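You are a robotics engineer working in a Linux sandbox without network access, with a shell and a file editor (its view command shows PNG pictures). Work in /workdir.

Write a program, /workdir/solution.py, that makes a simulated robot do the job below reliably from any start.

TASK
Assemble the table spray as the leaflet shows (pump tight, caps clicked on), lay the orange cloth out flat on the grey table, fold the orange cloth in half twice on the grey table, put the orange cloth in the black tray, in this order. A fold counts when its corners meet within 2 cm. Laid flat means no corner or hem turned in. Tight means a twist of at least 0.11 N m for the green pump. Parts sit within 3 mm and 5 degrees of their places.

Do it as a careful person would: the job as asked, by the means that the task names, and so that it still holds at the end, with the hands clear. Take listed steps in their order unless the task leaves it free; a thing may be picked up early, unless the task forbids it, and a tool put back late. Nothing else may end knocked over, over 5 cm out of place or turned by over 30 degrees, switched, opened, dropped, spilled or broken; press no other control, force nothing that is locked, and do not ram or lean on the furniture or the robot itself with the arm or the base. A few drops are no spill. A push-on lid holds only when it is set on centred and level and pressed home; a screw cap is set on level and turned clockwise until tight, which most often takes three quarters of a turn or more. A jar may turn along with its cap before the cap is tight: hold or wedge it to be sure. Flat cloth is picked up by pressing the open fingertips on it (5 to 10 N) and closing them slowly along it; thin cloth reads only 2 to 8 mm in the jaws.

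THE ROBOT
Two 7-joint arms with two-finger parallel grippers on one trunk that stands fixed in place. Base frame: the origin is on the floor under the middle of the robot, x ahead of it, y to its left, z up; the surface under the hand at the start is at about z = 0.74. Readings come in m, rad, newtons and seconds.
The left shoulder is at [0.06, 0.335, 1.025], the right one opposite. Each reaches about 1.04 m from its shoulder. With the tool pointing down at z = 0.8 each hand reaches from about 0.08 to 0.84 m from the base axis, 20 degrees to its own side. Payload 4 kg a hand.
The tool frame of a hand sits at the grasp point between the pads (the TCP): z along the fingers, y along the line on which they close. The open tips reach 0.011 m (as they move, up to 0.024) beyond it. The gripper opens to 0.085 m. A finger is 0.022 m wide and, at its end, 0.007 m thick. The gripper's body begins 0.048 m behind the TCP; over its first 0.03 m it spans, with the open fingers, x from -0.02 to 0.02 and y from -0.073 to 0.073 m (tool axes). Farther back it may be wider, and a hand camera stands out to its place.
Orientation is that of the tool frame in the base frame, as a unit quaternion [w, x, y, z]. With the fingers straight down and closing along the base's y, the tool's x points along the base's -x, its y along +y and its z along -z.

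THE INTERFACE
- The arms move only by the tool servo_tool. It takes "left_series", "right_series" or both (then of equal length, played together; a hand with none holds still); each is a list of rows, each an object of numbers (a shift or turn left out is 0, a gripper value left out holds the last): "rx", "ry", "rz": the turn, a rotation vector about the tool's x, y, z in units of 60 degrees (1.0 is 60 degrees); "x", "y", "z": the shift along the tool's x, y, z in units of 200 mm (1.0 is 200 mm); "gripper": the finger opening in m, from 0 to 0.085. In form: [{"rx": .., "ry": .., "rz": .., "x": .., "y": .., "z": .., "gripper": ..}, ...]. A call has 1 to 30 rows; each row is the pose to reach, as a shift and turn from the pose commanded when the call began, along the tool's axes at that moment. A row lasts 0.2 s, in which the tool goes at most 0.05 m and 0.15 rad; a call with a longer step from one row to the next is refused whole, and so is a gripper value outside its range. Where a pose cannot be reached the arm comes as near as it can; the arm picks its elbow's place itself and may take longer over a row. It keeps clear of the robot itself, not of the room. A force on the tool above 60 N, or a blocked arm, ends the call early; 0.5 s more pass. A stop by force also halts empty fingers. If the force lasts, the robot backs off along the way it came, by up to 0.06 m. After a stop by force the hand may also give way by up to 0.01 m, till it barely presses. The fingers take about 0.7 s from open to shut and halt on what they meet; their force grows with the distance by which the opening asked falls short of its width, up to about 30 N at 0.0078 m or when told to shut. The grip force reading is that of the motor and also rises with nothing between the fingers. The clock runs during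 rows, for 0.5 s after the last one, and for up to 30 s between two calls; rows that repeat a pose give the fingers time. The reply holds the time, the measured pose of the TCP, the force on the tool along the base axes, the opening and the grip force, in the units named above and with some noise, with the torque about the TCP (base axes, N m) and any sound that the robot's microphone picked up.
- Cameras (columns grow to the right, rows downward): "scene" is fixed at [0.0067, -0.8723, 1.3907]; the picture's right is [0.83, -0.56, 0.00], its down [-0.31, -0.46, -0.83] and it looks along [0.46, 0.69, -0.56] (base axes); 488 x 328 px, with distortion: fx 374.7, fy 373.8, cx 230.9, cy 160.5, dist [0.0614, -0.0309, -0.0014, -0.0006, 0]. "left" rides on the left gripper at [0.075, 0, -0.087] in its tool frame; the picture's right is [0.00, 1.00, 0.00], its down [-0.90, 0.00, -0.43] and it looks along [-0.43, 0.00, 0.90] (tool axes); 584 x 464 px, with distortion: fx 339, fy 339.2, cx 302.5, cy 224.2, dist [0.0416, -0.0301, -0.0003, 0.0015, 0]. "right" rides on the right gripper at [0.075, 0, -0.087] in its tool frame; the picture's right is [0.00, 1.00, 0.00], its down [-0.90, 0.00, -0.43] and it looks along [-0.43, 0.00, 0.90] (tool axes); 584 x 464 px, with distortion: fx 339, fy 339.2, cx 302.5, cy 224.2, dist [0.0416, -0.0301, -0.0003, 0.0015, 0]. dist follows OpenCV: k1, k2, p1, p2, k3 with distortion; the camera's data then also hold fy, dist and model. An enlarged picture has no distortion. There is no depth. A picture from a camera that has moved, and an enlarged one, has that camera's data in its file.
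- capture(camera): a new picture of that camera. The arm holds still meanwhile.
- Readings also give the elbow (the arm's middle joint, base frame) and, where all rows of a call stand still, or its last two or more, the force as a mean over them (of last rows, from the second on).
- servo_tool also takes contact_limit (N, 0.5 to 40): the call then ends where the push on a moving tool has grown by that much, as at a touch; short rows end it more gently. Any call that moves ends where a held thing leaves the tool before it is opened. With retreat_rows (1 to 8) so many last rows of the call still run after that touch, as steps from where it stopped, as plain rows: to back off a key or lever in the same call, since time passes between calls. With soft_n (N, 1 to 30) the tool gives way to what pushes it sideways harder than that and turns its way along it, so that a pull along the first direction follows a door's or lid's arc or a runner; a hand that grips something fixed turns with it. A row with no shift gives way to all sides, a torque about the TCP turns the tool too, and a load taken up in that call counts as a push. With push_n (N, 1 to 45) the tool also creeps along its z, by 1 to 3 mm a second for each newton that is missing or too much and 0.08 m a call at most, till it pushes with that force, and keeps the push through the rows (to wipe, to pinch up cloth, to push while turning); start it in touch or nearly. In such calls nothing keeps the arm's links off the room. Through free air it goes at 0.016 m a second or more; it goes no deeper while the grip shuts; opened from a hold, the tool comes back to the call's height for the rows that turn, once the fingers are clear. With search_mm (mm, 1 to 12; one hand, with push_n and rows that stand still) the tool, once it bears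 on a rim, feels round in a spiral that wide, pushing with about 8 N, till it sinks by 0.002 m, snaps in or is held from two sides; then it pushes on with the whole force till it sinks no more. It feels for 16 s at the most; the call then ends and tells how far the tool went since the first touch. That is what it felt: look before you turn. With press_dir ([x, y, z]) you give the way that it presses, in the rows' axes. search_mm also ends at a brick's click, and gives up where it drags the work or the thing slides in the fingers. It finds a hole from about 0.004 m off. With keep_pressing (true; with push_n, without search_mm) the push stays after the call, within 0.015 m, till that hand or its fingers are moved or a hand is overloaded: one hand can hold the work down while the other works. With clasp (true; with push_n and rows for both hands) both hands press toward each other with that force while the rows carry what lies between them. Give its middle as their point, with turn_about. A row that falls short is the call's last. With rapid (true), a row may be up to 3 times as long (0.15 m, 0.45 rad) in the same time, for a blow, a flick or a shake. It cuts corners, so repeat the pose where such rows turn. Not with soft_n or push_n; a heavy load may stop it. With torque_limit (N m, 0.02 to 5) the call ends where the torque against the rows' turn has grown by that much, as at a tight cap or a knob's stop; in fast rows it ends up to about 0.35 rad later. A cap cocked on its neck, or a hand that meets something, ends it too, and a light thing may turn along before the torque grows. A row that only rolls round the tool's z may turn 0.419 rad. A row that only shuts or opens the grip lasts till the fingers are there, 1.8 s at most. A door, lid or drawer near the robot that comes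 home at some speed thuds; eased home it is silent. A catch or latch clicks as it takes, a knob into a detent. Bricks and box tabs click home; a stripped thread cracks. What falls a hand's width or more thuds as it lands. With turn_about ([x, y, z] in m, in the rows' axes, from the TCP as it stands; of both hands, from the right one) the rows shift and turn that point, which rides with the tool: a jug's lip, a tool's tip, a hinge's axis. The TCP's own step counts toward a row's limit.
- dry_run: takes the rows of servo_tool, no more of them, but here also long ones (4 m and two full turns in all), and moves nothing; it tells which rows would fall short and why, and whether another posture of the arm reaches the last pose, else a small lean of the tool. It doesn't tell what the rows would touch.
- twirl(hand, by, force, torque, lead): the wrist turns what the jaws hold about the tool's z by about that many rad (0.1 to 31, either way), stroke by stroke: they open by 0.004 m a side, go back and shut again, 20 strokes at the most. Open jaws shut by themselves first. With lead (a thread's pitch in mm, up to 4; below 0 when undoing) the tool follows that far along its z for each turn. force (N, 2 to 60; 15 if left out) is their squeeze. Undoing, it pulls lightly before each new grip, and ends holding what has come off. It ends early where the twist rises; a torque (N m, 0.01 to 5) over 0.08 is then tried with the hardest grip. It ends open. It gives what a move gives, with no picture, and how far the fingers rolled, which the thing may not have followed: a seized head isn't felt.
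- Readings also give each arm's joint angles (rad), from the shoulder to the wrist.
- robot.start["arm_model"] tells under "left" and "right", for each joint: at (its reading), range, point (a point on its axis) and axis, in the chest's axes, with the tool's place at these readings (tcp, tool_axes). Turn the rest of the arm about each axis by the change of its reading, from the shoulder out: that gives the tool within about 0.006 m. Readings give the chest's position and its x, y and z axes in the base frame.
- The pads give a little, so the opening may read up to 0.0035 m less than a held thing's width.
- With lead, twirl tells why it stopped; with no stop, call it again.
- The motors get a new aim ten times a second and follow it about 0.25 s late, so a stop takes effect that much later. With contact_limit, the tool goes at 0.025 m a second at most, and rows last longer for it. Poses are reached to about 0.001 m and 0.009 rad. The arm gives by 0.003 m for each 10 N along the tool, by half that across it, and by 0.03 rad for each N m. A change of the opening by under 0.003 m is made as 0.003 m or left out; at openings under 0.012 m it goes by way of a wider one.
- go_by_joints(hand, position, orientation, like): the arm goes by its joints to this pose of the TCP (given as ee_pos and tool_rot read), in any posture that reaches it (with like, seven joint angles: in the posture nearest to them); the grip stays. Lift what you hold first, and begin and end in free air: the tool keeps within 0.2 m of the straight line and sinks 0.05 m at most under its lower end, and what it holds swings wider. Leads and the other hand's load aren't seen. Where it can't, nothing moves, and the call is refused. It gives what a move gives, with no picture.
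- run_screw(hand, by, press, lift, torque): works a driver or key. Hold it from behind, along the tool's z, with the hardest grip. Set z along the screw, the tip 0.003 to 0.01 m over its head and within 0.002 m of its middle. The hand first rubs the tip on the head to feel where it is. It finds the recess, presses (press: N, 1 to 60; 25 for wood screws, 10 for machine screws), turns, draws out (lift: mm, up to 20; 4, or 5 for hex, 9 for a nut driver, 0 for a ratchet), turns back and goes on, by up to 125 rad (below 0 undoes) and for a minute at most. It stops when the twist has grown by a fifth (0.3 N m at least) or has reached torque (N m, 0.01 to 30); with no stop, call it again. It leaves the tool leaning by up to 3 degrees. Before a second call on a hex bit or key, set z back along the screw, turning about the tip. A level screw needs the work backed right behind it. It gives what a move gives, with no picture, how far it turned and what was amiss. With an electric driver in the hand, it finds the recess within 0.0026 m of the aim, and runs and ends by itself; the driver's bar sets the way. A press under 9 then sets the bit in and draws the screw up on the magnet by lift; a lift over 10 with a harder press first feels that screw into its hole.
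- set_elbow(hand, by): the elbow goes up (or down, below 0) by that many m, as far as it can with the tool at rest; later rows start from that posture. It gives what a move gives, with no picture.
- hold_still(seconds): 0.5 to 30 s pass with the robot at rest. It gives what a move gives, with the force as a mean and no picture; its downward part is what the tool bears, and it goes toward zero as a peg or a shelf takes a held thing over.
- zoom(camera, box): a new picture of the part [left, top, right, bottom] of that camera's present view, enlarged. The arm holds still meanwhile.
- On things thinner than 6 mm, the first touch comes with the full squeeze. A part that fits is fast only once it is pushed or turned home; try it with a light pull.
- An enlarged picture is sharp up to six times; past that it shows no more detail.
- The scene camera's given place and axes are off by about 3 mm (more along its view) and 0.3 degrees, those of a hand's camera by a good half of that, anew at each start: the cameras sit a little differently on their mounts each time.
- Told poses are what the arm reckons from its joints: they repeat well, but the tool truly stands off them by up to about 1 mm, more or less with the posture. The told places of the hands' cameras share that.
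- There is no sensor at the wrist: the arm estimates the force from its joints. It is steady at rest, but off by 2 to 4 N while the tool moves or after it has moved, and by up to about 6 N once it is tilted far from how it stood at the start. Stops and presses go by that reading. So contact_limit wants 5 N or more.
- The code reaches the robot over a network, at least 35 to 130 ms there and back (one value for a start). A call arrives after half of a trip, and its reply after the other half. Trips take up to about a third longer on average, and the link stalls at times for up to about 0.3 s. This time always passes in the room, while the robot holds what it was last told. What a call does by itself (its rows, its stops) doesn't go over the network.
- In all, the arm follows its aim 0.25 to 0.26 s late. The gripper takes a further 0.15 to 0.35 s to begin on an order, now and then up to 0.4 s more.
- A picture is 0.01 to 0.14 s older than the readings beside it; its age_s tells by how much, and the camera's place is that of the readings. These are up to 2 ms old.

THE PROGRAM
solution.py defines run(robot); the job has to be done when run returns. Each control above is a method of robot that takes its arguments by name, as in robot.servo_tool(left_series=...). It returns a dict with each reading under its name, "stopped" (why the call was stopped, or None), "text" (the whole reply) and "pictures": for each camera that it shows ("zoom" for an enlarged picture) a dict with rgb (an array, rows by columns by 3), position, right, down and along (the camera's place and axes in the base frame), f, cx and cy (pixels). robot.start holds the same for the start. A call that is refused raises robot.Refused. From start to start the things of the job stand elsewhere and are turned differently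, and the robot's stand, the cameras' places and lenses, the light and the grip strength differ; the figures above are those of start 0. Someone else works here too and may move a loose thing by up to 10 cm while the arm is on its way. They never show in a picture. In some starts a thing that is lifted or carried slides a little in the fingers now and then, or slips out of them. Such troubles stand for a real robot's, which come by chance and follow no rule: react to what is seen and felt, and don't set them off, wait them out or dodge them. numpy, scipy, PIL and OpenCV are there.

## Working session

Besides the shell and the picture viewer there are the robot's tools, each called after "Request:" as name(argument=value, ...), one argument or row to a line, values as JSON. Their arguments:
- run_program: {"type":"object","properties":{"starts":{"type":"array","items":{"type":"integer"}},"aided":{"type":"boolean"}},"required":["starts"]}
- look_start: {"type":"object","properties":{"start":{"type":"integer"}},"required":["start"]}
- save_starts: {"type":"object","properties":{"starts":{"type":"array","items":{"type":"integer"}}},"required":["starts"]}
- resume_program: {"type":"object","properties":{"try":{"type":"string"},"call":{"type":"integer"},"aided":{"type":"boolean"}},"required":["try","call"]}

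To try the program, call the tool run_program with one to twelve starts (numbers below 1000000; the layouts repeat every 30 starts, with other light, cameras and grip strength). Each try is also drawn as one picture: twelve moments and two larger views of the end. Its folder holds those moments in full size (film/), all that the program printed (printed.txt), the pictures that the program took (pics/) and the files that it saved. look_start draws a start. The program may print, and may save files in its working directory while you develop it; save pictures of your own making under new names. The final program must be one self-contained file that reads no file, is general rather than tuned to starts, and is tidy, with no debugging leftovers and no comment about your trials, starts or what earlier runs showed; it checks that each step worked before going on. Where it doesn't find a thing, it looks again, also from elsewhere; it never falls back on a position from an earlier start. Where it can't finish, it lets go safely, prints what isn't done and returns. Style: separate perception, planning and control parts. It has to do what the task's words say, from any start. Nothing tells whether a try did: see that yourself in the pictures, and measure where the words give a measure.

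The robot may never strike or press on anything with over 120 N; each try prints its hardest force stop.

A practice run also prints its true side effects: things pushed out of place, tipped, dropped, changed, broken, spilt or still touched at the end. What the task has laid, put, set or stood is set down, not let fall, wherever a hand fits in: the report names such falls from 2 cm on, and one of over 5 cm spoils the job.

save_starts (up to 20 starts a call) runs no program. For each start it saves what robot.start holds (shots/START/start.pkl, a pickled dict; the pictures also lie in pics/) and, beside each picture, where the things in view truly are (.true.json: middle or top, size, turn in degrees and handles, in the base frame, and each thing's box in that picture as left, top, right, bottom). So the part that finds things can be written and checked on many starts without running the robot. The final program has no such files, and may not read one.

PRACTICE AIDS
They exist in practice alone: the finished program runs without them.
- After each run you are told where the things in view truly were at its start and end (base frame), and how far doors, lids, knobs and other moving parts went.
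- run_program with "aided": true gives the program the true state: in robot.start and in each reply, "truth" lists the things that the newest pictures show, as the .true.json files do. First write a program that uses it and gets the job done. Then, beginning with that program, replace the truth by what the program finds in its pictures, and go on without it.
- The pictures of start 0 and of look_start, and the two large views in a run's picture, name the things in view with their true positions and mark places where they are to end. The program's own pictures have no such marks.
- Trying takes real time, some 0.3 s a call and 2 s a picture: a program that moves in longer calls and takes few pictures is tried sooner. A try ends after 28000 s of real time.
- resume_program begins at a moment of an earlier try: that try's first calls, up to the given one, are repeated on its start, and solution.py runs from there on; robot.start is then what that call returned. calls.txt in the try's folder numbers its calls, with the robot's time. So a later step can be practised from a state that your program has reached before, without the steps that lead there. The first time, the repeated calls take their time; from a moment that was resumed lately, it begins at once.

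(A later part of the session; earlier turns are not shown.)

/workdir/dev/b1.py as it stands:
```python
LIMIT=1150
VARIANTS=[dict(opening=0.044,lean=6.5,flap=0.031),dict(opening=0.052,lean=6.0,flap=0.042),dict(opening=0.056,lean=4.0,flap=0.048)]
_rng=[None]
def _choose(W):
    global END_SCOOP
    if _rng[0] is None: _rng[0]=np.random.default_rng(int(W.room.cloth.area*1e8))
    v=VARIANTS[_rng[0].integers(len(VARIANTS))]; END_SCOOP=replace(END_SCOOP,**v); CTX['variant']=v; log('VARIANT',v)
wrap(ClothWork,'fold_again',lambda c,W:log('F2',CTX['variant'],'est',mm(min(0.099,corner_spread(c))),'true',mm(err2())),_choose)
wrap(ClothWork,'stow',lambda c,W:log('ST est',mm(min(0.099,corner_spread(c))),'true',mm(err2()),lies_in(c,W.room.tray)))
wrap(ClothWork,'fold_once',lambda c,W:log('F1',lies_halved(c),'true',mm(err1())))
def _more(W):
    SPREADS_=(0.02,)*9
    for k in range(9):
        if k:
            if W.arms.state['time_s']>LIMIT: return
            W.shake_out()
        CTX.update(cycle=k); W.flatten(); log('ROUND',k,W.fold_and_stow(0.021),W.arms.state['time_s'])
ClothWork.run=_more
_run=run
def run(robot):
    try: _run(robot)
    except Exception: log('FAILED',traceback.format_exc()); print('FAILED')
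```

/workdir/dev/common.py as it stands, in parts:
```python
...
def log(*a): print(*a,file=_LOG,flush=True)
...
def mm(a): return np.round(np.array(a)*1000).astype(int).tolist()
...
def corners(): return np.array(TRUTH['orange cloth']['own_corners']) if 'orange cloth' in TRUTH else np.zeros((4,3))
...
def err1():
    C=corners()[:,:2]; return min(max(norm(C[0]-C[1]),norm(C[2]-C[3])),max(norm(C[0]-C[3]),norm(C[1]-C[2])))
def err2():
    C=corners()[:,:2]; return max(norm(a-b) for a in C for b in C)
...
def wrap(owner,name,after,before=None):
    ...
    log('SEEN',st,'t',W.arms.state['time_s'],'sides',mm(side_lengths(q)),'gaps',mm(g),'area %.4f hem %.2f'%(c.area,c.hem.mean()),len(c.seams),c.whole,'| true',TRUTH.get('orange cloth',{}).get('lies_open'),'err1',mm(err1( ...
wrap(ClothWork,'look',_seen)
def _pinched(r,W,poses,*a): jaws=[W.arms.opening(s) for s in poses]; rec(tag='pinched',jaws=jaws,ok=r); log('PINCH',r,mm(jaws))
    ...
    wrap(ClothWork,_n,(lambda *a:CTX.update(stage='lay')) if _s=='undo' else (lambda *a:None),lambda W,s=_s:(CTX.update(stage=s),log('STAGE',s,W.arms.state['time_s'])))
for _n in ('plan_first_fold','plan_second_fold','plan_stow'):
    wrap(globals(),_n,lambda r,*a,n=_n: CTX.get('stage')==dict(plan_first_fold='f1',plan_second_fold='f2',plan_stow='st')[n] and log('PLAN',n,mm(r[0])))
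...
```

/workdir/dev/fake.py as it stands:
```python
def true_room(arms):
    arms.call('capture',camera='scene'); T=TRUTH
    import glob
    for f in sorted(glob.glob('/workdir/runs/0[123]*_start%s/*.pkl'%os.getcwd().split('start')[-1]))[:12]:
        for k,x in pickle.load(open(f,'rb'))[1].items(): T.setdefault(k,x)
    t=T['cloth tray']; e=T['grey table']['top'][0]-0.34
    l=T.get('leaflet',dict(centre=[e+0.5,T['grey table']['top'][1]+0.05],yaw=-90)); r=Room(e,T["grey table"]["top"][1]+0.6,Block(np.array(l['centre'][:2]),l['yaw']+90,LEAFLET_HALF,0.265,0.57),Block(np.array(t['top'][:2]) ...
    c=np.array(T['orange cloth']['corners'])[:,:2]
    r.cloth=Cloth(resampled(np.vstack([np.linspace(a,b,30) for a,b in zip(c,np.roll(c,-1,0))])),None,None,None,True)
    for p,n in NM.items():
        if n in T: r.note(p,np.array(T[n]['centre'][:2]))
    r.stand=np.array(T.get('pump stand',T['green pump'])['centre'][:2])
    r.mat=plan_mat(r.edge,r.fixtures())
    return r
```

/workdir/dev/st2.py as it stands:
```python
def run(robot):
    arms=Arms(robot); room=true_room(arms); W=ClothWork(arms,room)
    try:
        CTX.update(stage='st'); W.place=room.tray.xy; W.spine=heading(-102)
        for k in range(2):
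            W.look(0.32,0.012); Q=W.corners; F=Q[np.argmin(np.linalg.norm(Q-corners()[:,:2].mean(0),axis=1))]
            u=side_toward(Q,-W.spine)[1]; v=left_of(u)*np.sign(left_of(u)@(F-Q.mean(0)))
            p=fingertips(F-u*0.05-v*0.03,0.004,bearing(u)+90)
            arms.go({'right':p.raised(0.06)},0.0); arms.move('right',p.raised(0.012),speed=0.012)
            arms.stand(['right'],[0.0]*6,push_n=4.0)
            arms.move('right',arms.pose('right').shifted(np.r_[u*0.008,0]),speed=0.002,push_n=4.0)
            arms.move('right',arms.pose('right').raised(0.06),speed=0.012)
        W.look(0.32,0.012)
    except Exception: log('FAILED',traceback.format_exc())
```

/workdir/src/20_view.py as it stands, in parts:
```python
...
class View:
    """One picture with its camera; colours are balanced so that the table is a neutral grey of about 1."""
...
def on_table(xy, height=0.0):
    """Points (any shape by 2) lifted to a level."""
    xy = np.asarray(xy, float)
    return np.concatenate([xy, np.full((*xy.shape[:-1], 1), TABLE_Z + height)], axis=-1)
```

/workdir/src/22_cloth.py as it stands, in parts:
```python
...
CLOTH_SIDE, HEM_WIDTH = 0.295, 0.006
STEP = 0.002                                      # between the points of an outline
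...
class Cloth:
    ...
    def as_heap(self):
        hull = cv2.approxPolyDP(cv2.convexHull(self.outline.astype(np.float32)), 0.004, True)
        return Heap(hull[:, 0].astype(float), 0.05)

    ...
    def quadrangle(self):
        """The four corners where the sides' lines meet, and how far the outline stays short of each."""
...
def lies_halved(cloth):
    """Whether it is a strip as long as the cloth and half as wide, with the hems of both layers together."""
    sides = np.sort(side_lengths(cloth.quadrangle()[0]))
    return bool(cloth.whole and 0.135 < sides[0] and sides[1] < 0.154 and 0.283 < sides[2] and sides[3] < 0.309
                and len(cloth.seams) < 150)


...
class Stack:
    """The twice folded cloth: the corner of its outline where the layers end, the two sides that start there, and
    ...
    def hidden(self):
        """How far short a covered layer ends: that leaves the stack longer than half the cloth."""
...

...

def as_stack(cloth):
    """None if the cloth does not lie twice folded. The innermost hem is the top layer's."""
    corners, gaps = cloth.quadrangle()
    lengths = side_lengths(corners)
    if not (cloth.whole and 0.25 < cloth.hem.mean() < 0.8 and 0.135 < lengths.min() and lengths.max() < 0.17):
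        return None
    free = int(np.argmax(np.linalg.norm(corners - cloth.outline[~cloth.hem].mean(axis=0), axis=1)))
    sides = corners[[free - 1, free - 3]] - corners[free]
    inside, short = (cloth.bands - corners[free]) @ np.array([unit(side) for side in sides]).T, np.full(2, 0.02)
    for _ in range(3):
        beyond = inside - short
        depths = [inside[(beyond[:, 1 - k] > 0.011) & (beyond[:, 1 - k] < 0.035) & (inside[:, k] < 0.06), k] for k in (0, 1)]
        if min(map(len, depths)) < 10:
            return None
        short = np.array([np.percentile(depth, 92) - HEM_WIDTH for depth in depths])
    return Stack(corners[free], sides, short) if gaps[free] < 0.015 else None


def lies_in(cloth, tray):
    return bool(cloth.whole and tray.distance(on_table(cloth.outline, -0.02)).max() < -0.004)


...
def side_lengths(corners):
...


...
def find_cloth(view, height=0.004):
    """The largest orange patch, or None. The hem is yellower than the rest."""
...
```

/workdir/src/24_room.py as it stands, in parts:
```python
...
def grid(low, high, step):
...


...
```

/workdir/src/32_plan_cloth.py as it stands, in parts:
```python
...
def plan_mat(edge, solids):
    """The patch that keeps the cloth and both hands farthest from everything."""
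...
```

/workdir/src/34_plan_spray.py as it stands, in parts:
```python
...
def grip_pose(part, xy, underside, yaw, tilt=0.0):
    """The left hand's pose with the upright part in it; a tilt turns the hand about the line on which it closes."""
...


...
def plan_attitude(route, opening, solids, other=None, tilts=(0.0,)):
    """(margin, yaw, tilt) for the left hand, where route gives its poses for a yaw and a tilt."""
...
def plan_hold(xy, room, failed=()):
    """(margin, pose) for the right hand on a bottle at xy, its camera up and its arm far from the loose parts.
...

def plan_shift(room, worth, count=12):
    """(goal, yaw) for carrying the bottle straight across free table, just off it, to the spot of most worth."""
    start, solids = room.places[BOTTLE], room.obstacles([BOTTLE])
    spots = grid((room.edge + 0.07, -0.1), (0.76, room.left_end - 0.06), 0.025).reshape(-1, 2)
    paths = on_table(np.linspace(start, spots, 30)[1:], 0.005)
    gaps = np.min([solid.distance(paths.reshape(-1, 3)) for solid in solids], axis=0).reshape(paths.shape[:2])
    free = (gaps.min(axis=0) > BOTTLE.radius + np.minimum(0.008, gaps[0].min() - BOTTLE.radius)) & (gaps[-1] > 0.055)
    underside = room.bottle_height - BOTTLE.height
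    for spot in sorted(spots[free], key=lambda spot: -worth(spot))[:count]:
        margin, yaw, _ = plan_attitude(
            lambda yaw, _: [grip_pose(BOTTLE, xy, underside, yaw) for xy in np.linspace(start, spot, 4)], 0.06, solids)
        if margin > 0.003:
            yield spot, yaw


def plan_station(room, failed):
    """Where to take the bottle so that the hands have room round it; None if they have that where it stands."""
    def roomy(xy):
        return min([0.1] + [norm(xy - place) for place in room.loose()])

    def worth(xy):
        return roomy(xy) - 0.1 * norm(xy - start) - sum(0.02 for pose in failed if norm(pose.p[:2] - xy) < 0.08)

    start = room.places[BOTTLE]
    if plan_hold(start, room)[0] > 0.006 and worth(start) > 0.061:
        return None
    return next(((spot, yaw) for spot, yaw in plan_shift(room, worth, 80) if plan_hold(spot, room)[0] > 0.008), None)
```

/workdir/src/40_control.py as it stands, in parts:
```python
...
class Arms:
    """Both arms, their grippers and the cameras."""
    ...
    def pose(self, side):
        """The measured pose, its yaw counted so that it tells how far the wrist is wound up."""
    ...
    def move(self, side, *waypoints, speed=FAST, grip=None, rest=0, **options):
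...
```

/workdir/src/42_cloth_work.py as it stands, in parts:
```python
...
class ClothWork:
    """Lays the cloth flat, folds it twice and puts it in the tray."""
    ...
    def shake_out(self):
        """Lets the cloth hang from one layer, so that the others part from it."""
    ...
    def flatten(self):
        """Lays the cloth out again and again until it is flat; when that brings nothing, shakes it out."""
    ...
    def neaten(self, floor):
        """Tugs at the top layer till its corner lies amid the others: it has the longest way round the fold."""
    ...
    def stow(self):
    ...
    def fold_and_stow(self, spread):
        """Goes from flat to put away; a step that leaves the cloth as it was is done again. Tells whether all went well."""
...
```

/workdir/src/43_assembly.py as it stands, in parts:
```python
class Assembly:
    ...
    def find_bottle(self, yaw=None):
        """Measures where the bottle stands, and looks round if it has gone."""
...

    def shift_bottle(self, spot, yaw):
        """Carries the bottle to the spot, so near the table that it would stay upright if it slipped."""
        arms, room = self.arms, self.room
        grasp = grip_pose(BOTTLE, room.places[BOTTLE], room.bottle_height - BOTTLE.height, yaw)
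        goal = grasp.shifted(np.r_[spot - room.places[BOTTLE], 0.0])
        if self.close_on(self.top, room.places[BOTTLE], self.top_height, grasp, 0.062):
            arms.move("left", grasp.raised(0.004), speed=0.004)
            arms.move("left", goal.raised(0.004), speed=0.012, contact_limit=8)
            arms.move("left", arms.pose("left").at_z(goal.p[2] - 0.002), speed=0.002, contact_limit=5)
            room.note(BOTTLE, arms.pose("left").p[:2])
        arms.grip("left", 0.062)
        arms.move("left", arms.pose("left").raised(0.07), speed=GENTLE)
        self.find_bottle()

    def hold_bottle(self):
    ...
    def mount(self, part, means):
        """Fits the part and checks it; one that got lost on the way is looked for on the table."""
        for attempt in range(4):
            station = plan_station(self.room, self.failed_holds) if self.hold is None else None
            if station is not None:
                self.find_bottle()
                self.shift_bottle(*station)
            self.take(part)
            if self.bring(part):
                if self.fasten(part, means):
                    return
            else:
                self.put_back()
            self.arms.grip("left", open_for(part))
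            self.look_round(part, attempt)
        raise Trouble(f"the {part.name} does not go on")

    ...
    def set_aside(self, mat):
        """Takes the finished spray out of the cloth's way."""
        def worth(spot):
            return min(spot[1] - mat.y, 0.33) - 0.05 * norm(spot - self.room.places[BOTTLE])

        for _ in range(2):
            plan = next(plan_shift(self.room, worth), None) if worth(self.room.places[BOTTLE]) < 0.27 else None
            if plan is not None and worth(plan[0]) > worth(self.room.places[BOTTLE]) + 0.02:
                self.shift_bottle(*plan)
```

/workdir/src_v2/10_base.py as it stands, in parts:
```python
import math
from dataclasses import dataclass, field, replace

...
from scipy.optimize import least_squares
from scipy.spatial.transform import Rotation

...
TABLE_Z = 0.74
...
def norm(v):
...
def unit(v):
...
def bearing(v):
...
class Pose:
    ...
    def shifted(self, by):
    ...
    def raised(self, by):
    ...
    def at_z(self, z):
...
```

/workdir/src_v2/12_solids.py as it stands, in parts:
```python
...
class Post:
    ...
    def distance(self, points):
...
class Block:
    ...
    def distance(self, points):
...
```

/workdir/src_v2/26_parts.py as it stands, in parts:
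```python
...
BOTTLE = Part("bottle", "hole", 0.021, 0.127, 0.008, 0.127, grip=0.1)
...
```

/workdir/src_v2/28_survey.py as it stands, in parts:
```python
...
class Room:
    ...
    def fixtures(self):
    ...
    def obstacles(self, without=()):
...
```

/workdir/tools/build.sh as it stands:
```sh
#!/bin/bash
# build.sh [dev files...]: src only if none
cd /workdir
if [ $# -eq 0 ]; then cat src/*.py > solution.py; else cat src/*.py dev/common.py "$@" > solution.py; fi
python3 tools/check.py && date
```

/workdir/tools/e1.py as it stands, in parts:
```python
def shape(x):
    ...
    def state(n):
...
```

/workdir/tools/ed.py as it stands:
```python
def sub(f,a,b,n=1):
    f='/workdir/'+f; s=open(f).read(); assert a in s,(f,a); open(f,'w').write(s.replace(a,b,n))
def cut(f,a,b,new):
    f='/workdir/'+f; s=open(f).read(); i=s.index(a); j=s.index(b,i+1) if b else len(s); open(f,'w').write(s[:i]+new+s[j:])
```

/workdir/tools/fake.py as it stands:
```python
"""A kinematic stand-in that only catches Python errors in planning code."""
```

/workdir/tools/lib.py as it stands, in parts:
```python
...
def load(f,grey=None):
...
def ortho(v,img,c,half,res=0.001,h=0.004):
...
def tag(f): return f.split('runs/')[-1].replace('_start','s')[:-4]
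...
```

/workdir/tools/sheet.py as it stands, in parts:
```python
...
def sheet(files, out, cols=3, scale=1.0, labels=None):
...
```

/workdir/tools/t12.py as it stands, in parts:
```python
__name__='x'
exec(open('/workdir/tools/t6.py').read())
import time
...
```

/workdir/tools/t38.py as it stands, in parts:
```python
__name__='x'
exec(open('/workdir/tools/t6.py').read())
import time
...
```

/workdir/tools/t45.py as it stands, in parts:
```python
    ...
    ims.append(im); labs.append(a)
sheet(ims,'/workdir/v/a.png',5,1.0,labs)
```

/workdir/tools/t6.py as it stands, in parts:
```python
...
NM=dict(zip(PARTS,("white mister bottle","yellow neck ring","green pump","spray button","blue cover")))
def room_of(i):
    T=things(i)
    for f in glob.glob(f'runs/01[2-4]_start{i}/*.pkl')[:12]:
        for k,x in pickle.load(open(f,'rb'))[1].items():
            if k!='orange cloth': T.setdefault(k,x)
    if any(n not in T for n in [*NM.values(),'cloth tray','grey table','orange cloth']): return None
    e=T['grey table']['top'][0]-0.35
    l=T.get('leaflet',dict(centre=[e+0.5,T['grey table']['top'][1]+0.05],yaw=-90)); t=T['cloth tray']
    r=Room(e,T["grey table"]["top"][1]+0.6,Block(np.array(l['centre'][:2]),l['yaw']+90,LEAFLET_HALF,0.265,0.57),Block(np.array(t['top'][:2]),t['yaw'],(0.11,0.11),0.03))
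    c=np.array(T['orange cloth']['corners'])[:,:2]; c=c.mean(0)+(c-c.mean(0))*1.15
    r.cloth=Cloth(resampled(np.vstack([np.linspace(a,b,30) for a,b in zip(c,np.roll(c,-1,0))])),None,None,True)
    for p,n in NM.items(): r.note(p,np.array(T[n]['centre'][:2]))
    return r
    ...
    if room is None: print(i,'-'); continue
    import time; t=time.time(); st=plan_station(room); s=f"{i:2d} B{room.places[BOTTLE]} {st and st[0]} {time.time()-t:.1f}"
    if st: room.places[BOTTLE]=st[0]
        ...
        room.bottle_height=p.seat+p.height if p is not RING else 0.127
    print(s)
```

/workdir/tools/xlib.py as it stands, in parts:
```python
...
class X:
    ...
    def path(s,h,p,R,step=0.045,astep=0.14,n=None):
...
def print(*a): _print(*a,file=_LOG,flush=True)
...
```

```bash
cd /workdir && python3 - <<'E'
import sys; sys.path.insert(0,'tools')
from ed import *
sub('src/43_assembly.py','''                self.find_bottle()
                self.shift_bottle(*station)''','''                self.shift_bottle(*station)''')
sub('tools/t6.py','None,None,True','None,None,None,True'); sub('tools/t6.py','plan_station(room)','plan_station(room,[])')
E
(python3 tools/t6.py > v/t6.txt 2>&1 &) ; python3 tools/t12.py 2>&1 | cut -c1-150; sleep 20; sed 's/ | /|/g' v/t6.txt | cut -c1-150
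```

```text
 0 e0.18 c[ 0.42 -0.12] room [79, 54, 54] top 97 || 1.0 +0.00 f1 +18 f2 +19 r [0] st +4 -102 to -96/0.24 2.0
 1 e0.28 c[0.49 0.02] room [107, 43, 38] top 62 || 1.0 +0.00 f1 +30 f2 +19 r [0] st +4 -68 to -85/0.25 2.0
 2 e0.23 c[ 0.44 -0.01] room [52, 54, 57] top 62 || 1.0 +0.00 f1 +17 f2 +11 r [0] st +4 -109 to -76/0.26 2.1
 3 e0.18 c[0.39 0.02] room [91, 78, 77] top 67 || 1.0 +0.00 f1 +30 f2 +19 r [0] st +4 -127 to -84/0.31 2.1
 4 e0.28 c[0.47 0.06] room [56, 181, 30] top 47 || 1.0 +0.00 f1 +30 f2 +19 r [0] st +4 -106 to -83/0.38 2.1
 5 e0.18 c[0.39 0.06] room [49, 55, 175] top 67 || 1.0 +0.00 f1 +30 f2 +8 r [0] st +4 -110 to -71/0.27 2.1
 6 e0.18 c[0.41 0.05] room [72, 29, 30] top 82 || -1.0 +0.00 f1 +0 f2 +9 r [6] st +4 -106 to -91/0.22 2.1
 7 e0.23 c[0.42 0.09] room [29, 38, 137] top 47 || 1.0 +0.00 f1 +30 f2 +10 r [0] st +4 -103 to -87/0.23 2.1
 8 e0.33 c[ 0.52 -0.13] room [56, 63, 136] top 47 || 1.0 +0.00 f1 +30 f2 +11 r [0] st +4 -104 to -66/0.28 2.1
 9 e0.18 c[0.39 0.06] room [26, 38, 83] top 67 || 1.0 -0.04 f1 +27 f2 +19 r [0] st +4 -36 to -91/0.29 2.1
10 e0.23 c[0.44 0.  ] room [92, 80, 98] top 62 || 1.0 +0.00 f1 +30 f2 +19 r [0] st +4 -35 to -87/0.34 2.1
11 e0.23 c[0.44 0.12] room [49, 80, 76] top 62 || 1.0 +0.00 f1 +30 f2 +19 r [0] st +4 -78 to -106/0.28 2.1
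12 e0.33 c[0.52 0.17] room [46, 162, 57] top 47 || 1.0 +0.00 f1 +30 f2 +19 l [0] st +4 -85 to -89/0.34 2.1
13 e0.18 c[0.39 0.06] room [57, 67, 93] top 67 || 1.0 +0.00 f1 +30 f2 +19 r [0] st +4 -98 to -100/0.25 2.1
14 e0.28 c[0.46 0.05] room [19, 89, 52] top 32 || 1.0 +0.00 f1 +30 f2 +19 r [0] st +4 -92 to -87/0.26 2.1
15 e0.23 c[0.44 0.08] room [99, 77, 100] top 62 || 1.0 +0.00 f1 +30 f2 +19 r [0] st +4 -58 to -83/0.30 2.1
16 e0.23 c[0.44 0.14] room [50, 123, 62] top 62 || 1.0 +0.00 f1 +22 f2 +19 r [0] st +4 -83 to -90/0.30 2.1
17 e0.33 c[0.58 0.  ] room [27, 19, 30] top 107 || 1.0 -0.04 f1 +12 f2 +8 r [0] st +4 -75 to -76/0.22 2.0
18 e0.23 c[ 0.44 -0.09] room [59, 70, 69] top 62 || 1.0 +0.00 f1 +30 f2 +11 r [0] st +4 -99 to -71/0.26 2.1
19 -
20 e0.28 c[ 0.53 -0.03] room [41, 28, 39] top 107 || 1.0 +0.04 f1 +17 f2 +18 r [0] st +4 -91 to -128/0.25 2.1
21 e0.33 c[0.54 0.08] room [43, 43, 62] top 62 || 1.0 +0.00 f1 +30 f2 +6 r [0] st +4 -102 to -79/0.23 2.1
22 e0.28 c[0.49 0.11] room [78, 73, 77] top 62 || 1.0 +0.00 f1 +30 f2 +19 r [0] st +4 -97 to -91/0.25 2.1
23 e0.18 c[0.38 0.08] room [29, 36, 97] top 52 || 1.0 +0.00 f1 +30 f2 +11 r [0] st +4 -103 to -96/0.22 2.1
24 e0.23 c[0.44 0.09] room [66, 156, 68] top 62 || 1.0 +0.00 f1 +30 f2 +19 r [0] st +4 -112 to -77/0.37 2.1
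25 e0.38 c[ 0.59 -0.01] room [43, 41, 61] top 62 || 1.0 +0.04 f1 +30 f2 +4 r [0] st +4 -97 to -89/0.22 2.1
26 e0.28 c[ 0.47 -0.1 ] room [56, 63, 84] top 47 || 1.0 +0.00 f1 +30 f2 +14 r [0] st +4 -73 to -104/0.27 2.1
27 e0.18 c[ 0.39 -0.07] room [58, 58, 92] top 67 || 1.0 +0.00 f1 +30 f2 +11 r [0] st +4 -94 to -90/0.23 2.1
28 e0.38 c[ 0.59 -0.03] room [43, 44, 48] top 62 || 1.0 +0.00 f1 +7 f2 +19 r [6] st +4 -69 to -78/0.25 2.1
29 e0.28 c[ 0.5  -0.03] room [82, 35, 45] top 77 || 1.0 -0.04 f1 +3 f2 +2 r [0] st +4 -69 to -101/0.24 2.1
 0 B[0.606 0.162] None 0.1 hold +14 az96 dip16|ring +14/0 +14/0|pump +30/0 +30/0|tton -20/-12 +30/0|over +14/0 +14/0
 1 B[0.492 0.312] None 0.1 hold +16 az16 dip16|ring +4/0 +18/0|pump +30/0 +30/0|tton +21/0 +21/0|over +30/0 +30/0
 2 B[0.548 0.137] [0.575 0.125] 0.4 hold +9 az104 dip16|ring +30/0 +30/0|pump +30/0 +30/0|tton +20/0 +20/0|over +21/0 +21/0
 3 B[0.367 0.284] None 0.1 hold +9 az40 dip16|ring -15/0 +30/0|pump +30/0 +30/0|tton +30/0 +30/0|over +19/0 +19/0
 4 B[0.509 0.048] None 0.1 hold +10 az24 dip16|ring -13/0 +30/0|pump +16/0 +16/0|tton +1/0 +11/0|over +30/0 +30/0
 5 B[0.331 0.276] None 0.1 hold +7 az48 dip16|ring +30/0 +30/0|pump +30/0 +30/0|tton +17/0 +17/0|over +23/0 +23/0
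 6 B[0.586 0.31 ] None 0.1 hold +16 az96 dip16|ring +10/0 +10/0|pump +30/0 +30/0|tton -0/0 +30/0|over +19/0 +19/0
 7 B[0.444 0.197] [0.45  0.275] 1.5 hold +16 az16 dip16|ring +21/0 +21/0|pump +30/0 +30/0|tton +11/0 +11/0|over +30/0 +30/0
 8 B[0.552 0.056] None 0.1 hold +16 az16 dip16|ring +3/0 +3/0|pump +30/0 +30/0|tton +30/0 +30/0|over -24/0 -2/0
 9 B[0.428 0.433] [0.475 0.425] 0.3 hold +13 az96 dip16|ring -47/0 +23/0|pump +30/0 +30/0|tton +27/0 +27/0|over +27/12 +27/12
10 B[0.308 0.217] None 0.1 hold +16 az96 dip16|ring +30/0 +30/0|pump +30/0 +30/0|tton +23/0 +30/0|over +30/0 +30/0
11 B[0.303 0.207] [0.3  0.35] 1.6 hold +14 az104 dip16|ring +6/0 +24/0|pump +30/0 +30/0|tton +27/0 +27/0|over +30/0 +30/0
12 B[0.477 0.346] None 0.1 hold +16 az24 dip16|ring +11/0 +11/0|pump +30/0 +30/0|tton +30/0 +30/0|over +30/0 +30/0
13 B[0.424 0.259] None 0.1 hold +7 az40 dip16|ring +15/0 +15/0|pump +30/0 +30/0|tton +20/0 +20/0|over +30/0 +30/0
14 B[0.559 0.239] None 0.1 hold +16 az24 dip16|ring -12/0 +10/0|pump +26/0 +26/0|tton -21/0 +30/0|over +30/0 +30/0
15 B[0.591 0.24 ] None 0.1 hold +16 az0 dip16|ring -10/0 +8/0|pump +10/0 +30/0|tton -46/0 +30/0|over -18/0 +30/0
16 B[0.338 0.276] None 0.1 hold +8 az136 dip16|ring -14/0 +30/0|pump +30/0 +30/0|tton +9/0 +9/0|over -10/0 +2/0
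17 B[0.414 0.291] None 0.1 hold +9 az24 dip16|ring +20/0 +20/0|pump +30/0 +30/0|tton +25/0 +25/0|over +30/0 +30/0
18 B[0.59 0.06] None 0.9 hold -5 az112 dip16|ring +12/0 +12/0|pump +30/0 +30/0|tton +12/0 +12/0|over +30/0 +30/0
19 -
20 B[0.533 0.333] None 0.1 hold +16 az0 dip16|ring +30/0 +30/0|pump +30/0 +30/0|tton +26/0 +30/0|over +13/0 +13/0
21 B[0.523 0.468] None 0.1 hold +10 az24 dip16|ring -12/12 +30/0|pump +30/0 +30/0|tton -11/0 +8/0|over +30/0 +30/0
22 B[0.337 0.378] None 0.1 hold +10 az112 dip16|ring +24/0 +24/0|pump +30/0 +30/0|tton +23/0 +27/0|over +30/0 +30/0
23 B[0.472 0.23 ] [0.475 0.25 ] 0.5 hold +9 az32 dip16|ring +20/12 +20/12|pump +30/0 +30/0|tton -21/-12 +21/0|over +10/0 +15/0
24 B[0.588 0.283] None 0.1 hold +12 az96 dip16|ring -32/0 +20/0|pump +30/0 +30/0|tton +30/0 +30/0|over +30/0 +30/0
25 B[0.474 0.353] None 0.1 hold +16 az24 dip16|ring +11/0 +11/0|pump +30/0 +30/0|tton +26/0 +26/0|over +22/0 +22/0
26 B[0.532 0.126] None 0.1 hold +15 az0 dip16|ring +30/0 +30/0|pump +30/0 +30/0|tton -6/0 +17/0|over -36/0 +30/0
27 B[0.39  0.115] None 0.1 hold +12 az120 dip16|ring +8/0 +8/0|pump +23/0 +23/0|tton -12/0 +2/0|over -13/0 +4/0
28 B[0.43  0.339] None 0.1 hold +16 az32 dip16|ring +19/0 +19/0|pump +30/0 +30/0|tton +30/0 +30/0|over +14/0 +26/0
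29 B[0.327 0.251] [0.375 0.25 ] 0.4 hold +11 az40 dip16|ring -21/0 +30/0|pump +30/0 +30/0|tton +14/0 +30/0|over +30/0 +30/0
```

```bash
cd /workdir && cat > tools/t46.py <<'E'
__name__='x'
exec(open('/workdir/tools/t6.py').read())
room=room_of(int(sys.argv[1])); print(room.edge,room.leaflet,room.tray,{p.name:x for p,x in room.places.items()},room.cloth.as_heap().hull)
start=room.places[BOTTLE]
im=np.full((700,900,3),255,np.uint8); px=lambda p:(int((0.5-p[1])*1000),int((0.85-p[0])*1000))
g=grid((0.15,-0.4),(0.85,0.5),0.003).reshape(-1,2)
for s in room.obstacles():
    for p in g[s.distance(on_table(g,0.002))<0]: cv2.circle(im,px(p),2,(150,150,150),-1)
for spot,yaw in plan_shift(room,lambda s:0,200):
    m,p=plan_hold(spot,room); cv2.putText(im,'%d'%(m*1000),px(spot),0,0.35,(0,0,255) if m<0.004 else (0,150,0),1)
cv2.circle(im,px(start),21,(255,0,0),1); cv2.imwrite('/workdir/v/a.png',im)
E
python3 tools/t46.py 18
```

```text
0.22999999999999998 Block(xy=array([0.748, 0.088]), angle=2.0, half=(0.0965, 0.21), height=0.265, slope=0.57, hollow=False) Block(xy=array([ 0.506, -0.43 ]), angle=-99.0, half=(0.11, 0.11), height=0.03, slope=0.0, hollow=False) {'bottle': array([0.59, 0.06]), 'yellow ring': array([0.605, 0.162]), 'green pump': array([0.498, 0.167]), 'spray button': array([0.436, 0.093]), 'blue cover': array([0.37 , 0.317])} [[ 0.2918 -0.0371]
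 [ 0.4456 -0.2283]
 [ 0.5791 -0.0572]
 [ 0.5289  0.0062]]
```

View /workdir/v/a.png

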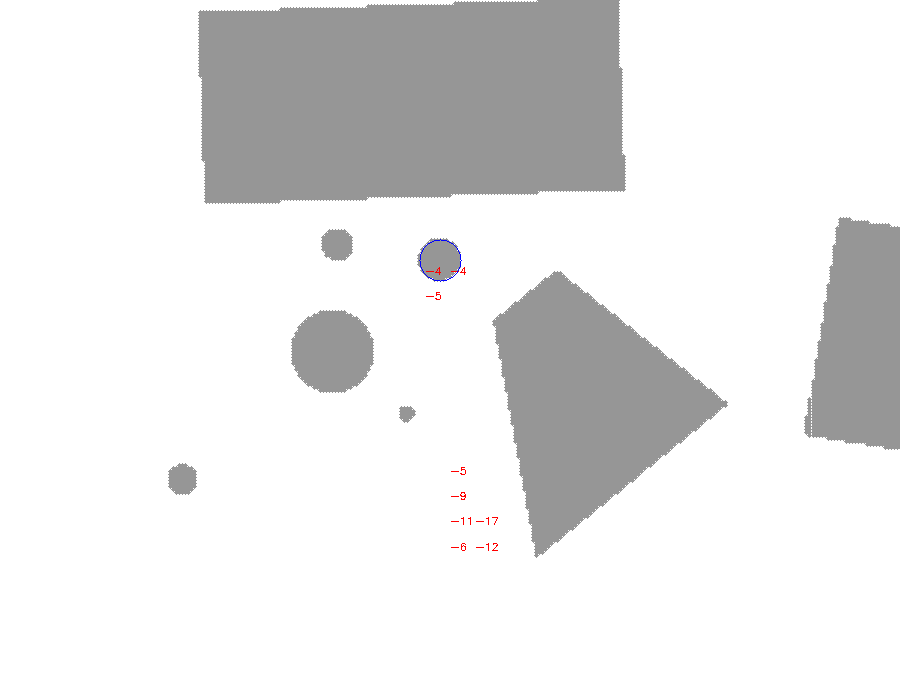

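```bash
cd /workdir && python3 - <<'E'
import sys; sys.path.insert(0,'tools')
from ed import *
f='src/34_plan_spray.py'
cut(f,'def plan_shift','def plan_station','''def ways_across(room, solids, step=0.0125):
    """For each roomy spot that the bottle can reach over free table, the points on the way there."""
    start = room.places[BOTTLE]
    first = tuple(np.maximum((start - (room.edge + 0.06, -0.1)) // step, 0).astype(int))
    spots = grid(start - np.array(first) * step, np.maximum(start + step, (0.76, room.left_end - 0.06)), step)
    gaps = np.min([solid.distance(on_table(spots.reshape(-1, 2), 0.005)) for solid in solids], axis=0).reshape(spots.shape[:2])
    free = set(zip(*np.nonzero(gaps >= min(BOTTLE.radius + 0.008, gaps[first]))))
    ways, queue = {}, [(0.0, first, ())]
    while queue:
        length, cell, way = heapq.heappop(queue)
        if cell in free and cell not in ways:
            ways[cell] = (*way, cell)
            for dx, dy in itertools.product((-1, 0, 1), repeat=2):
                effort = math.hypot(dx, dy) * (1.0 if gaps[cell] > 0.04 else 2.0)
                heapq.heappush(queue, (length + effort, (cell[0] + dx, cell[1] + dy), ways[cell]))
    return [np.array([spots[cell] for cell in way]) for (x, y), way in ways.items() if gaps[x, y] > 0.055 and x % 2 == y % 2 == 0]


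def plan_shift(room, worth, count=12):
    """(way, yaw) for carrying the bottle just above the table, to the spots of most worth first."""
    solids, underside = room.obstacles([BOTTLE]), room.bottle_height - BOTTLE.height
    for way in sorted(ways_across(room, solids), key=lambda way: 0.001 * len(way) - worth(way[-1]))[:count]:
        margin, yaw, _ = plan_attitude(
            lambda yaw, _: [grip_pose(BOTTLE, xy, underside, yaw) for xy in (*way[::6], way[-1])], 0.06, solids)
        if margin > 0.003:
            yield way, yaw


''')
sub(f,'return roomy(xy) - 0.1 * norm(xy - start) - sum','return roomy(xy) - sum')
sub(f,'''next(((spot, yaw) for spot, yaw in plan_shift(room, worth, 80) if plan_hold(spot, room)[0] > 0.008), None)''','''next(((way, yaw) for way, yaw in plan_shift(room, worth, 80) if plan_hold(way[-1], room)[0] > 0.008), None)''')
sub(f,'"""Where to take the bottle so','"""The way for the bottle to take so')
sub('src/10_base.py','import math\n','import heapq\nimport itertools\nimport math\n')
f='src/43_assembly.py'
sub(f,'''def shift_bottle(self, spot, yaw):
        """Carries the bottle to the spot,''','''def shift_bottle(self, way, yaw):
        """Carries the bottle along the way,''')
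sub(f,'''        goal = grasp.shifted(np.r_[spot - room.places[BOTTLE], 0.0])
''','')
sub(f,'''            arms.move("left", goal.raised(0.004), speed=0.012, contact_limit=8)
            arms.move("left", arms.pose("left").at_z(goal.p[2] - 0.002)''','''            arms.move("left", *(grasp.shifted(np.r_[xy - way[0], 0.004]) for xy in way), speed=0.018, contact_limit=8)
            arms.move("left", arms.pose("left").at_z(grasp.p[2] - 0.002)''')
sub(f,"return min(spot[1] - mat.y, 0.33) - 0.05 * norm(spot - self.room.places[BOTTLE])","return min(spot[1] - mat.y, 0.33)")
sub(f,"worth(plan[0]) >","worth(plan[0][-1]) >")
sub('tools/t6.py','{st and st[0]}','{st and (st[0][-1],len(st[0]))}'); sub('tools/t6.py','=st[0]\n','=st[0][-1]\n')
sub('tools/t6.py',"    print(s)","""    room.mat=plan_mat(room.edge,room.fixtures()); w=lambda p:min(p[1]-room.mat.y,0.33); pl=next(plan_shift(room,w),None); print(s[:s.index('|')],'| aside',mm(w(b)),pl and (mm(w(pl[0][-1])),len(pl[0])))""")
sub('tools/t6.py',"def room_of","mm=lambda a:round(a*1000)\ndef room_of")
E
tools/build.sh; python3 tools/t6.py 2>&1 | cut -c1-150
```

```text
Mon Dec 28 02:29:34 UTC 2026
 0 B[0.606 0.162] None 0.1 hold +14 az96 dip16  | aside 282 (330, 5)
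 1 B[0.492 0.312] None 0.1 hold +16 az16 dip16  | aside 297 (330, 5)
 2 B[0.548 0.137] (array([0.573, 0.137]), 3) 0.4 hold +14 az104 dip16  | aside 152 (330, 17)
 3 B[0.367 0.284] None 0.1 hold +9 az40 dip16  | aside 269 (330, 7)
 4 B[0.509 0.048] None 0.1 hold +10 az24 dip16  | aside -12 (330, 30)
 5 B[0.331 0.276] None 0.1 hold +7 az48 dip16  | aside 216 (330, 11)
 6 B[0.586 0.31 ] None 0.1 hold +16 az96 dip16  | aside 265 (330, 7)
 7 B[0.444 0.197] (array([0.444 , 0.2845]), 8) 1.6 hold +14 az16 dip16  | aside 194 (330, 13)
 8 B[0.552 0.056] None 0.1 hold +16 az16 dip16  | aside 191 (330, 13)
 9 B[0.428 0.433] (array([0.4655, 0.408 ]), 4) 0.2 hold +13 az104 dip16  | aside 330 (330, 1)
10 B[0.308 0.217] None 0.1 hold +16 az96 dip16  | aside 217 (329, 10)
11 B[0.303 0.207] (array([0.3405, 0.257 ]), 5) 1.6 hold +9 az48 dip16  | aside 137 (330, 17)
12 B[0.477 0.346] None 0.1 hold +16 az24 dip16  | aside 181 (330, 14)
13 B[0.424 0.259] None 0.1 hold +7 az40 dip16  | aside 199 (330, 13)
14 B[0.559 0.239] None 0.1 hold +16 az24 dip16  | aside 194 (330, 12)
15 B[0.591 0.24 ] None 0.1 hold +16 az0 dip16  | aside 165 (330, 16)
16 B[0.338 0.276] None 0.1 hold +8 az136 dip16  | aside 141 (330, 17)
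17 B[0.414 0.291] None 0.1 hold +9 az24 dip16  | aside 291 (328, 4)
18 B[0.59 0.06] (array([0.3025, 0.11  ]), 24) 1.4 hold +9 az160 dip16  | aside 200 (330, 13)
19 -
20 B[0.533 0.333] None 0.1 hold +16 az0 dip16  | aside 330 (330, 2)
21 B[0.523 0.468] None 0.1 hold +10 az24 dip16  | aside 330 (330, 2)
22 B[0.337 0.378] None 0.1 hold +10 az112 dip16  | aside 273 (330, 7)
23 B[0.472 0.23 ] (array([0.272, 0.455]), 22) 7.8 hold +9 az112 dip16  | aside 330 (330, 1)
24 B[0.588 0.283] None 0.1 hold +12 az96 dip16  | aside 193 (330, 13)
25 B[0.474 0.353] None 0.1 hold +16 az24 dip16  | aside 330 (330, 1)
26 B[0.532 0.126] None 0.1 hold +15 az0 dip16  | aside 231 (330, 9)
27 B[0.39  0.115] None 0.1 hold +12 az120 dip16  | aside 190 (330, 16)
28 B[0.43  0.339] None 0.1 hold +16 az32 dip16  | aside 330 (330, 2)
29 B[0.327 0.251] (array([0.327, 0.276]), 3) 0.3 hold +14 az120 dip16  | aside 306 (330, 3)
```

```bash
cd /workdir && python3 - <<'E'
import sys; sys.path.insert(0,'tools')
from ed import *
f='dev/common.py'
sub(f,"wrap(ClothWork,'look',_seen)","""def _stack(c,W,*a):
    if CTX.get('stage') not in('f2','st'): return
    s=as_stack(c)
    if s is None: return log('STACK None',mm(err2()))
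    o=np.argsort(-s.ways@W.spine); C=corners(); C=C[np.argsort(C[:,2])]; P=((C[:,:2]-s.corner)@s.ways.T)[:,o]
    log('STACK',CTX['stage'],'short',mm(s.short[o]),'hid',mm(s.hidden[o]),'est',mm(s.spread),'true',mm(err2()),'3d',mm(max(norm(a-b) for a in C for b in C)),str(mm(P)).replace(' ',''),'z',str(mm(C[:,2]-TABLE_Z)).replace(' ',''))
wrap(ClothWork,'look',_seen); wrap(ClothWork,'look',_stack)""")
sub(f,"for _n in ('plan_first_fold','plan_second_fold','plan_stow'):","wrap(globals(),'plan_tug',lambda r,*a:log('PLAN tug',mm(r[0]),list(r[1])))\nwrap(globals(),'plan_station',lambda r,*a:log('STATION',r and r[0][-1]))\nwrap(Assembly,'hold_bottle',lambda r,A:log('HELD',r,len(A.failed_holds),A.hold and round(bearing(A.hold.lean))))\nfor _n in ('plan_first_fold','plan_second_fold','plan_stow'):")
open('dev/b1.py','w').write('''LIMIT=1050
def _more(W):
    for k in range(9):
        if k:
            if W.arms.state['time_s']>(LIMIT if ok else LIMIT+500): return
            W.shake_out()
        CTX.update(cycle=k); W.flatten(); ok=W.fold_and_stow(0.02); log('ROUND',k,ok,W.arms.state['time_s'])
ClothWork.run=_more
wrap(ClothWork,'fold_once',lambda c,W:log('F1',lies_halved(c),'true',mm(err1())))
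_run=run
def run(robot):
    try: _run(robot)
    except Exception: log('FAILED',traceback.format_exc()); print('FAILED')
''')
open('dev/st2.py','w').write('''def run(robot):
    arms=Arms(robot); room=true_room(arms); W=ClothWork(arms,room)
    try:
        CTX.update(stage='f2'); W.neaten(0.0); W.stow()
    except Exception: log('FAILED',traceback.format_exc())
''')
E
tools/build.sh dev/fake.py dev/st2.py
```

```text
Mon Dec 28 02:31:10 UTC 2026
```

Request:
resume_program(
  try="048_start60",
  call=89,
  aided=true,
)

```text
start 60: the program ran to its end; ended at 445 s after 98 calls; force stops 0; side effects: none; picture: runs/062_start60/film.png
truly, at the start (base frame, m): white mister bottle middle [0.606, 0.162, 0.803], turned 129.0 degrees; yellow neck ring middle [0.31, 0.251, 0.744], turned -175.0 degrees; green pump middle [0.382, 0.122, 0.809], turned -86.0 degrees; spray button middle [0.574, 0.002, 0.748], turned -99.0 degrees; blue cover middle [0.37, 0.218, 0.756], turned -163.0 degrees; orange cloth middle [0.363, -0.079, 0.756], its own corners [[0.446, -0.025, 0.745], [0.416, -0.119, 0.743], [0.431, -0.186, 0.744], [0.214, -0.052, 0.76]], 33% lying open; grey table top [0.53, -0.11, 0.74], turned -90.0 degrees; cloth tray top [0.375, -0.45, 0.744], turned -102.0 degrees; pump stand middle [0.382, 0.122, 0.786], turned -86.0 degrees; black tray middle [0.375, -0.45, 0.755], turned -102.0 degrees; leaflet middle [0.764, -0.021, 0.873], turned -92.0 degrees
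truly, at the end (base frame, m): white mister bottle middle [0.606, 0.162, 0.803], turned 129.0 degrees; yellow neck ring middle [0.31, 0.251, 0.744], turned -175.0 degrees; green pump middle [0.382, 0.122, 0.809], turned -86.0 degrees; spray button middle [0.578, 0.01, 0.748], turned -117.0 degrees; blue cover middle [0.37, 0.218, 0.756], turned -163.0 degrees; orange cloth middle [0.364, -0.437, 0.751], its own corners [[0.325, -0.345, 0.755], [0.287, -0.363, 0.747], [0.33, -0.346, 0.745], [0.322, -0.349, 0.748]], 28% lying open; grey table top [0.53, -0.11, 0.74], turned -90.0 degrees; cloth tray top [0.375, -0.45, 0.744], turned -102.0 degrees; black tray middle [0.375, -0.45, 0.755], turned -102.0 degrees; teal cup lid middle [0.48, 0.855, 0.765], turned -90.0 degrees
```

```bash
cd /workdir; grep -E "STACK|PINCH|PLAN|FAIL" runs/062*/log.txt | cut -c1-200; grep -A8 FAILED runs/062*/log.txt
```

```text
STACK f2 short [18, 14] hid [17, -5] est 23 true 21 3d 21 [[10,6],[9,-1],[-2,1],[17,12]] z [1,3,13,15]
PLAN tug 10 ['right']
PINCH True [2]
STACK f2 short [15, 1] hid [9, 1] est 15 true 15 3d 16 [[9,9],[9,2],[-2,5],[12,1]] z [1,4,11,15]
PLAN tug 10 ['right']
PINCH True [3]
STACK f2 short [13, 2] hid [6, 2] est 13 true 14 3d 17 [[10,10],[9,2],[-2,5],[11,1]] z [1,4,11,15]
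PLAN tug 10 ['right']
PINCH True [4]
STACK f2 short [5, 2] hid [0, 3] est 6 true 12 3d 20 [[10,10],[10,3],[-2,7],[3,2]] z [1,4,11,17]
PLAN plan_stow 3
PINCH True [6]
STACK st short [10, 2] hid [2, -1] est 11 true 9 3d 17 [[0,6],[6,-1],[-1,4],[8,2]] z [5,8,16,19]
PLAN tug 10 ['right']
PINCH True [4]
STACK st short [12, 3] hid [-4, 3] est 13 true 10 3d 17 [[0,8],[5,2],[-2,6],[8,3]] z [5,8,15,19]
PLAN tug 10 ['right']
PINCH True [3]
STACK st short [9, 37] hid [-11, -5] est 38 true 8 3d 15 [[-3,4],[2,-2],[-2,0],[4,2]] z [5,8,15,18]
PLAN tug 10 ['right']
PINCH True [4]
STACK None 46
```

```bash
cd /workdir && ls runs/062*/*zoom.pkl | tr '\n' ' '; cat > tools/t47.py <<'E'
exec(open('/workdir/tools/lib.py').read())
ims=[];labs=[]
for f in sys.argv[1:]:
    pic,T,grey=pickle.load(open(f,'rb')); v=View(pic,grey); cl=find_cloth(v,0.01); c=cl.centre
    o=ortho(v,v.rgb,c,0.1,0.00067,0.01); im=np.clip(o[...,::-1]*150,0,255).astype(np.uint8).copy()
    t=cv2.GaussianBlur(o,(0,0),1.2); t=t[...,1]/np.maximum(t[...,0],0.02); t/=np.median(t[100:200,100:200])
    ims+= [im,cv2.cvtColor(np.clip((t-0.9)*600,0,255).astype(np.uint8),cv2.COLOR_GRAY2BGR)]; labs+=[tag(f),'']
sheet(ims,'/workdir/v/a.png',4,1.0,labs)
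E
python3 tools/t47.py $(ls runs/062*/*zoom.pkl | tail -4)
```

```text
runs/062_start60/004_zoom.pkl runs/062_start60/017_zoom.pkl runs/062_start60/031_zoom.pkl runs/062_start60/045_zoom.pkl runs/062_start60/062_zoom.pkl runs/062_start60/074_zoom.pkl runs/062_start60/086_zoom.pkl runs/062_start60/098_zoom.pkl 
```

View /workdir/v/a.png

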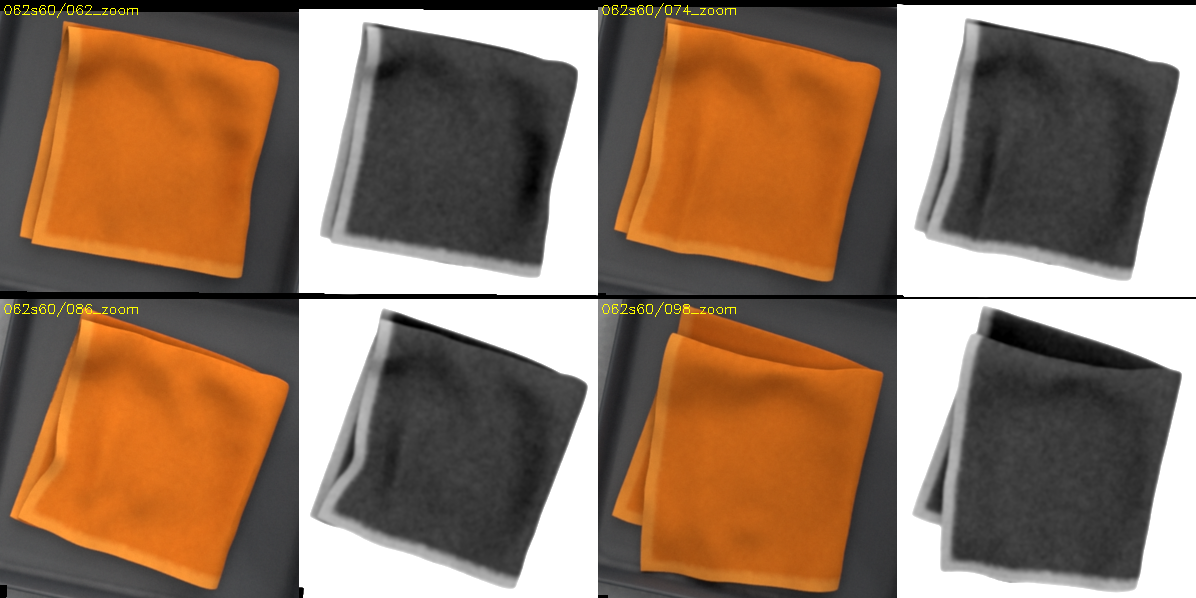

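```bash
cd /workdir && python3 - <<'E'
import sys; sys.path.insert(0,'tools')
from ed import *
f='src/22_cloth.py'
cut(f,'def as_stack','def lies_in','''def as_stack(cloth):
    """None if the cloth does not lie twice folded. The top layer is what the innermost hem encloses."""
    corners, gaps = cloth.quadrangle()
    lengths = side_lengths(corners)
    if not (cloth.whole and 0.25 < cloth.hem.mean() < 0.8 and 0.135 < lengths.min() and lengths.max() < 0.17):
        return None
    free = int(np.argmax(np.linalg.norm(corners - cloth.outline[~cloth.hem].mean(axis=0), axis=1)))
    sides, offsets = corners[[free - 1, free - 3]] - corners[free], grid((0.0, 0.0), (0.07, 0.07), 0.001)
    to_hem = KDTree(cloth.bands).query(corners[free] + offsets @ [unit(side) for side in sides])[0]
    patches = ndimage.label(to_hem > 1.1 * STEP)[0]
    if gaps[free] > 0.015 or not patches[-1, -1]:
        return None
    top = offsets[patches == patches[-1, -1]]
    tip = top[top.sum(axis=1) < top.sum(axis=1).min() + 0.004].min(axis=0)
    return Stack(corners[free], sides, tip - HEM_WIDTH - STEP)


''')
sub('src/10_base.py','from scipy.spatial.transform','from scipy.spatial import KDTree\nfrom scipy.spatial.transform')
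E
python3 tools/t44.py runs/054* runs/059* runs/06* runs/034* 2>&1 | sed 's/, /,/g'
```

```text
054s121/210st short [4,37] true [[8,-1],[0,11],[-1,16],[2,38]] est 37 39
054s122/426f2 short [45,60] true [[-4,-3],[1,-4],[-2,70],[-4,58]] est 75 74
054s122/496f2 short [7,57] true [[4,3],[3,-3],[5,61],[0,51]] est 58 64
054s127/216f2 short [1,17] true [[6,16],[16,18],[2,21],[12,2]] est 24 22
054s127/551f2 short [-1,18] true [[3,17],[1,19],[10,3],[0,22]] est 26 21
054s128/336st short [2,14] true [[9,6],[11,5],[11,0],[5,14]] est 18 15
054s128/479f2 short [-1,25] true [[11,8],[7,18],[13,1],[2,24]] est 26 26
054s130/221st short [7,23] true [[10,5],[17,-2],[3,7],[11,21]] est 26 24
054s130/382st short [1,11] true [[4,-3],[2,-2],[5,0],[4,9]] est 11 13
054s133/254st short [2,17] true [[3,11],[14,9],[1,21],[-1,7]] est 21 18
054s133/360f2 short [8,59] true [[8,1],[1,-1],[11,68],[1,55]] est 60 70
054s134/240f2 short [32,61] true [[3,0],[2,-3],[9,70],[2,53]] est 69 73
054s135/299st short [-3,33] true [[6,-3],[4,13],[9,10],[4,30]] est 33 33
054s135/405st short [6,13] true [[4,2],[3,3],[8,-2],[10,9]] est 14 11
054s135/596f2 None 86 hem 0.53 [140,145,150,142] [1,1,3,3]
061s60/041f2 None 9 hem 0.21 [145,99,159,106] [1,6,0,14]
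062s60/098st None 46 hem 0.54 [177,134,151,145] [4,3,3,2]
034s101/363f2 None 30 hem 0.52 [156,172,149,145] [1,12,10,6]
034s107/266f2 short [5,3] true [[0,14],[5,14],[1,1],[8,3]] est 6 14
034s107/449f2 None 19 hem 0.50 [149,158,148,139] [0,8,3,3]
034s107/463st short [15,10] true [[7,1],[5,13],[0,4],[16,14]] est 18 19
034s115/523st short [-4,23] true [[2,19],[11,8],[-1,24],[7,4]] est 23 22
034s118/378f2 short [60,33] true [[13,6],[2,3],[22,5],[2,2]] est 68 20
034s93/366f2 short [14,14] true [[13,17],[8,1],[0,23],[19,15]] est 26 23
034s93/380st short [12,14] true [[15,-3],[6,1],[2,18],[18,14]] est 18 25
034s95/229f2 short [60,23] true [[-2,3],[13,1],[13,10],[1,-1]] est 64 17
034s95/243st short [13,17] true [[18,1],[2,4],[15,19],[2,8]] est 21 19
034s95/346f2 short [60,46] true [[14,1],[-1,4],[3,-3],[16,17]] est 76 24
034s95/360st short [2,-3] true [[17,-3],[0,13],[1,13],[16,28]] est 13 31
034s95/489st short [1,14] true [[4,9],[14,2],[3,17],[6,29]] est 22 29
034s96/337f2 short [15,2] true [[23,11],[20,3],[7,2],[26,20]] est 20 25
034s96/351st short [11,10] true [[8,7],[14,2],[1,3],[11,14]] est 19 15
034s99/387st short [11,11] true [[0,1],[15,-2],[1,0],[13,14]] est 16 18
034s99/627f2 short [33,18] true [[14,-1],[-2,6],[5,-2],[43,12]] est 38 46
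86 [-3.3673 -1.5216  0.0179  1.4285  2.792 ]
```

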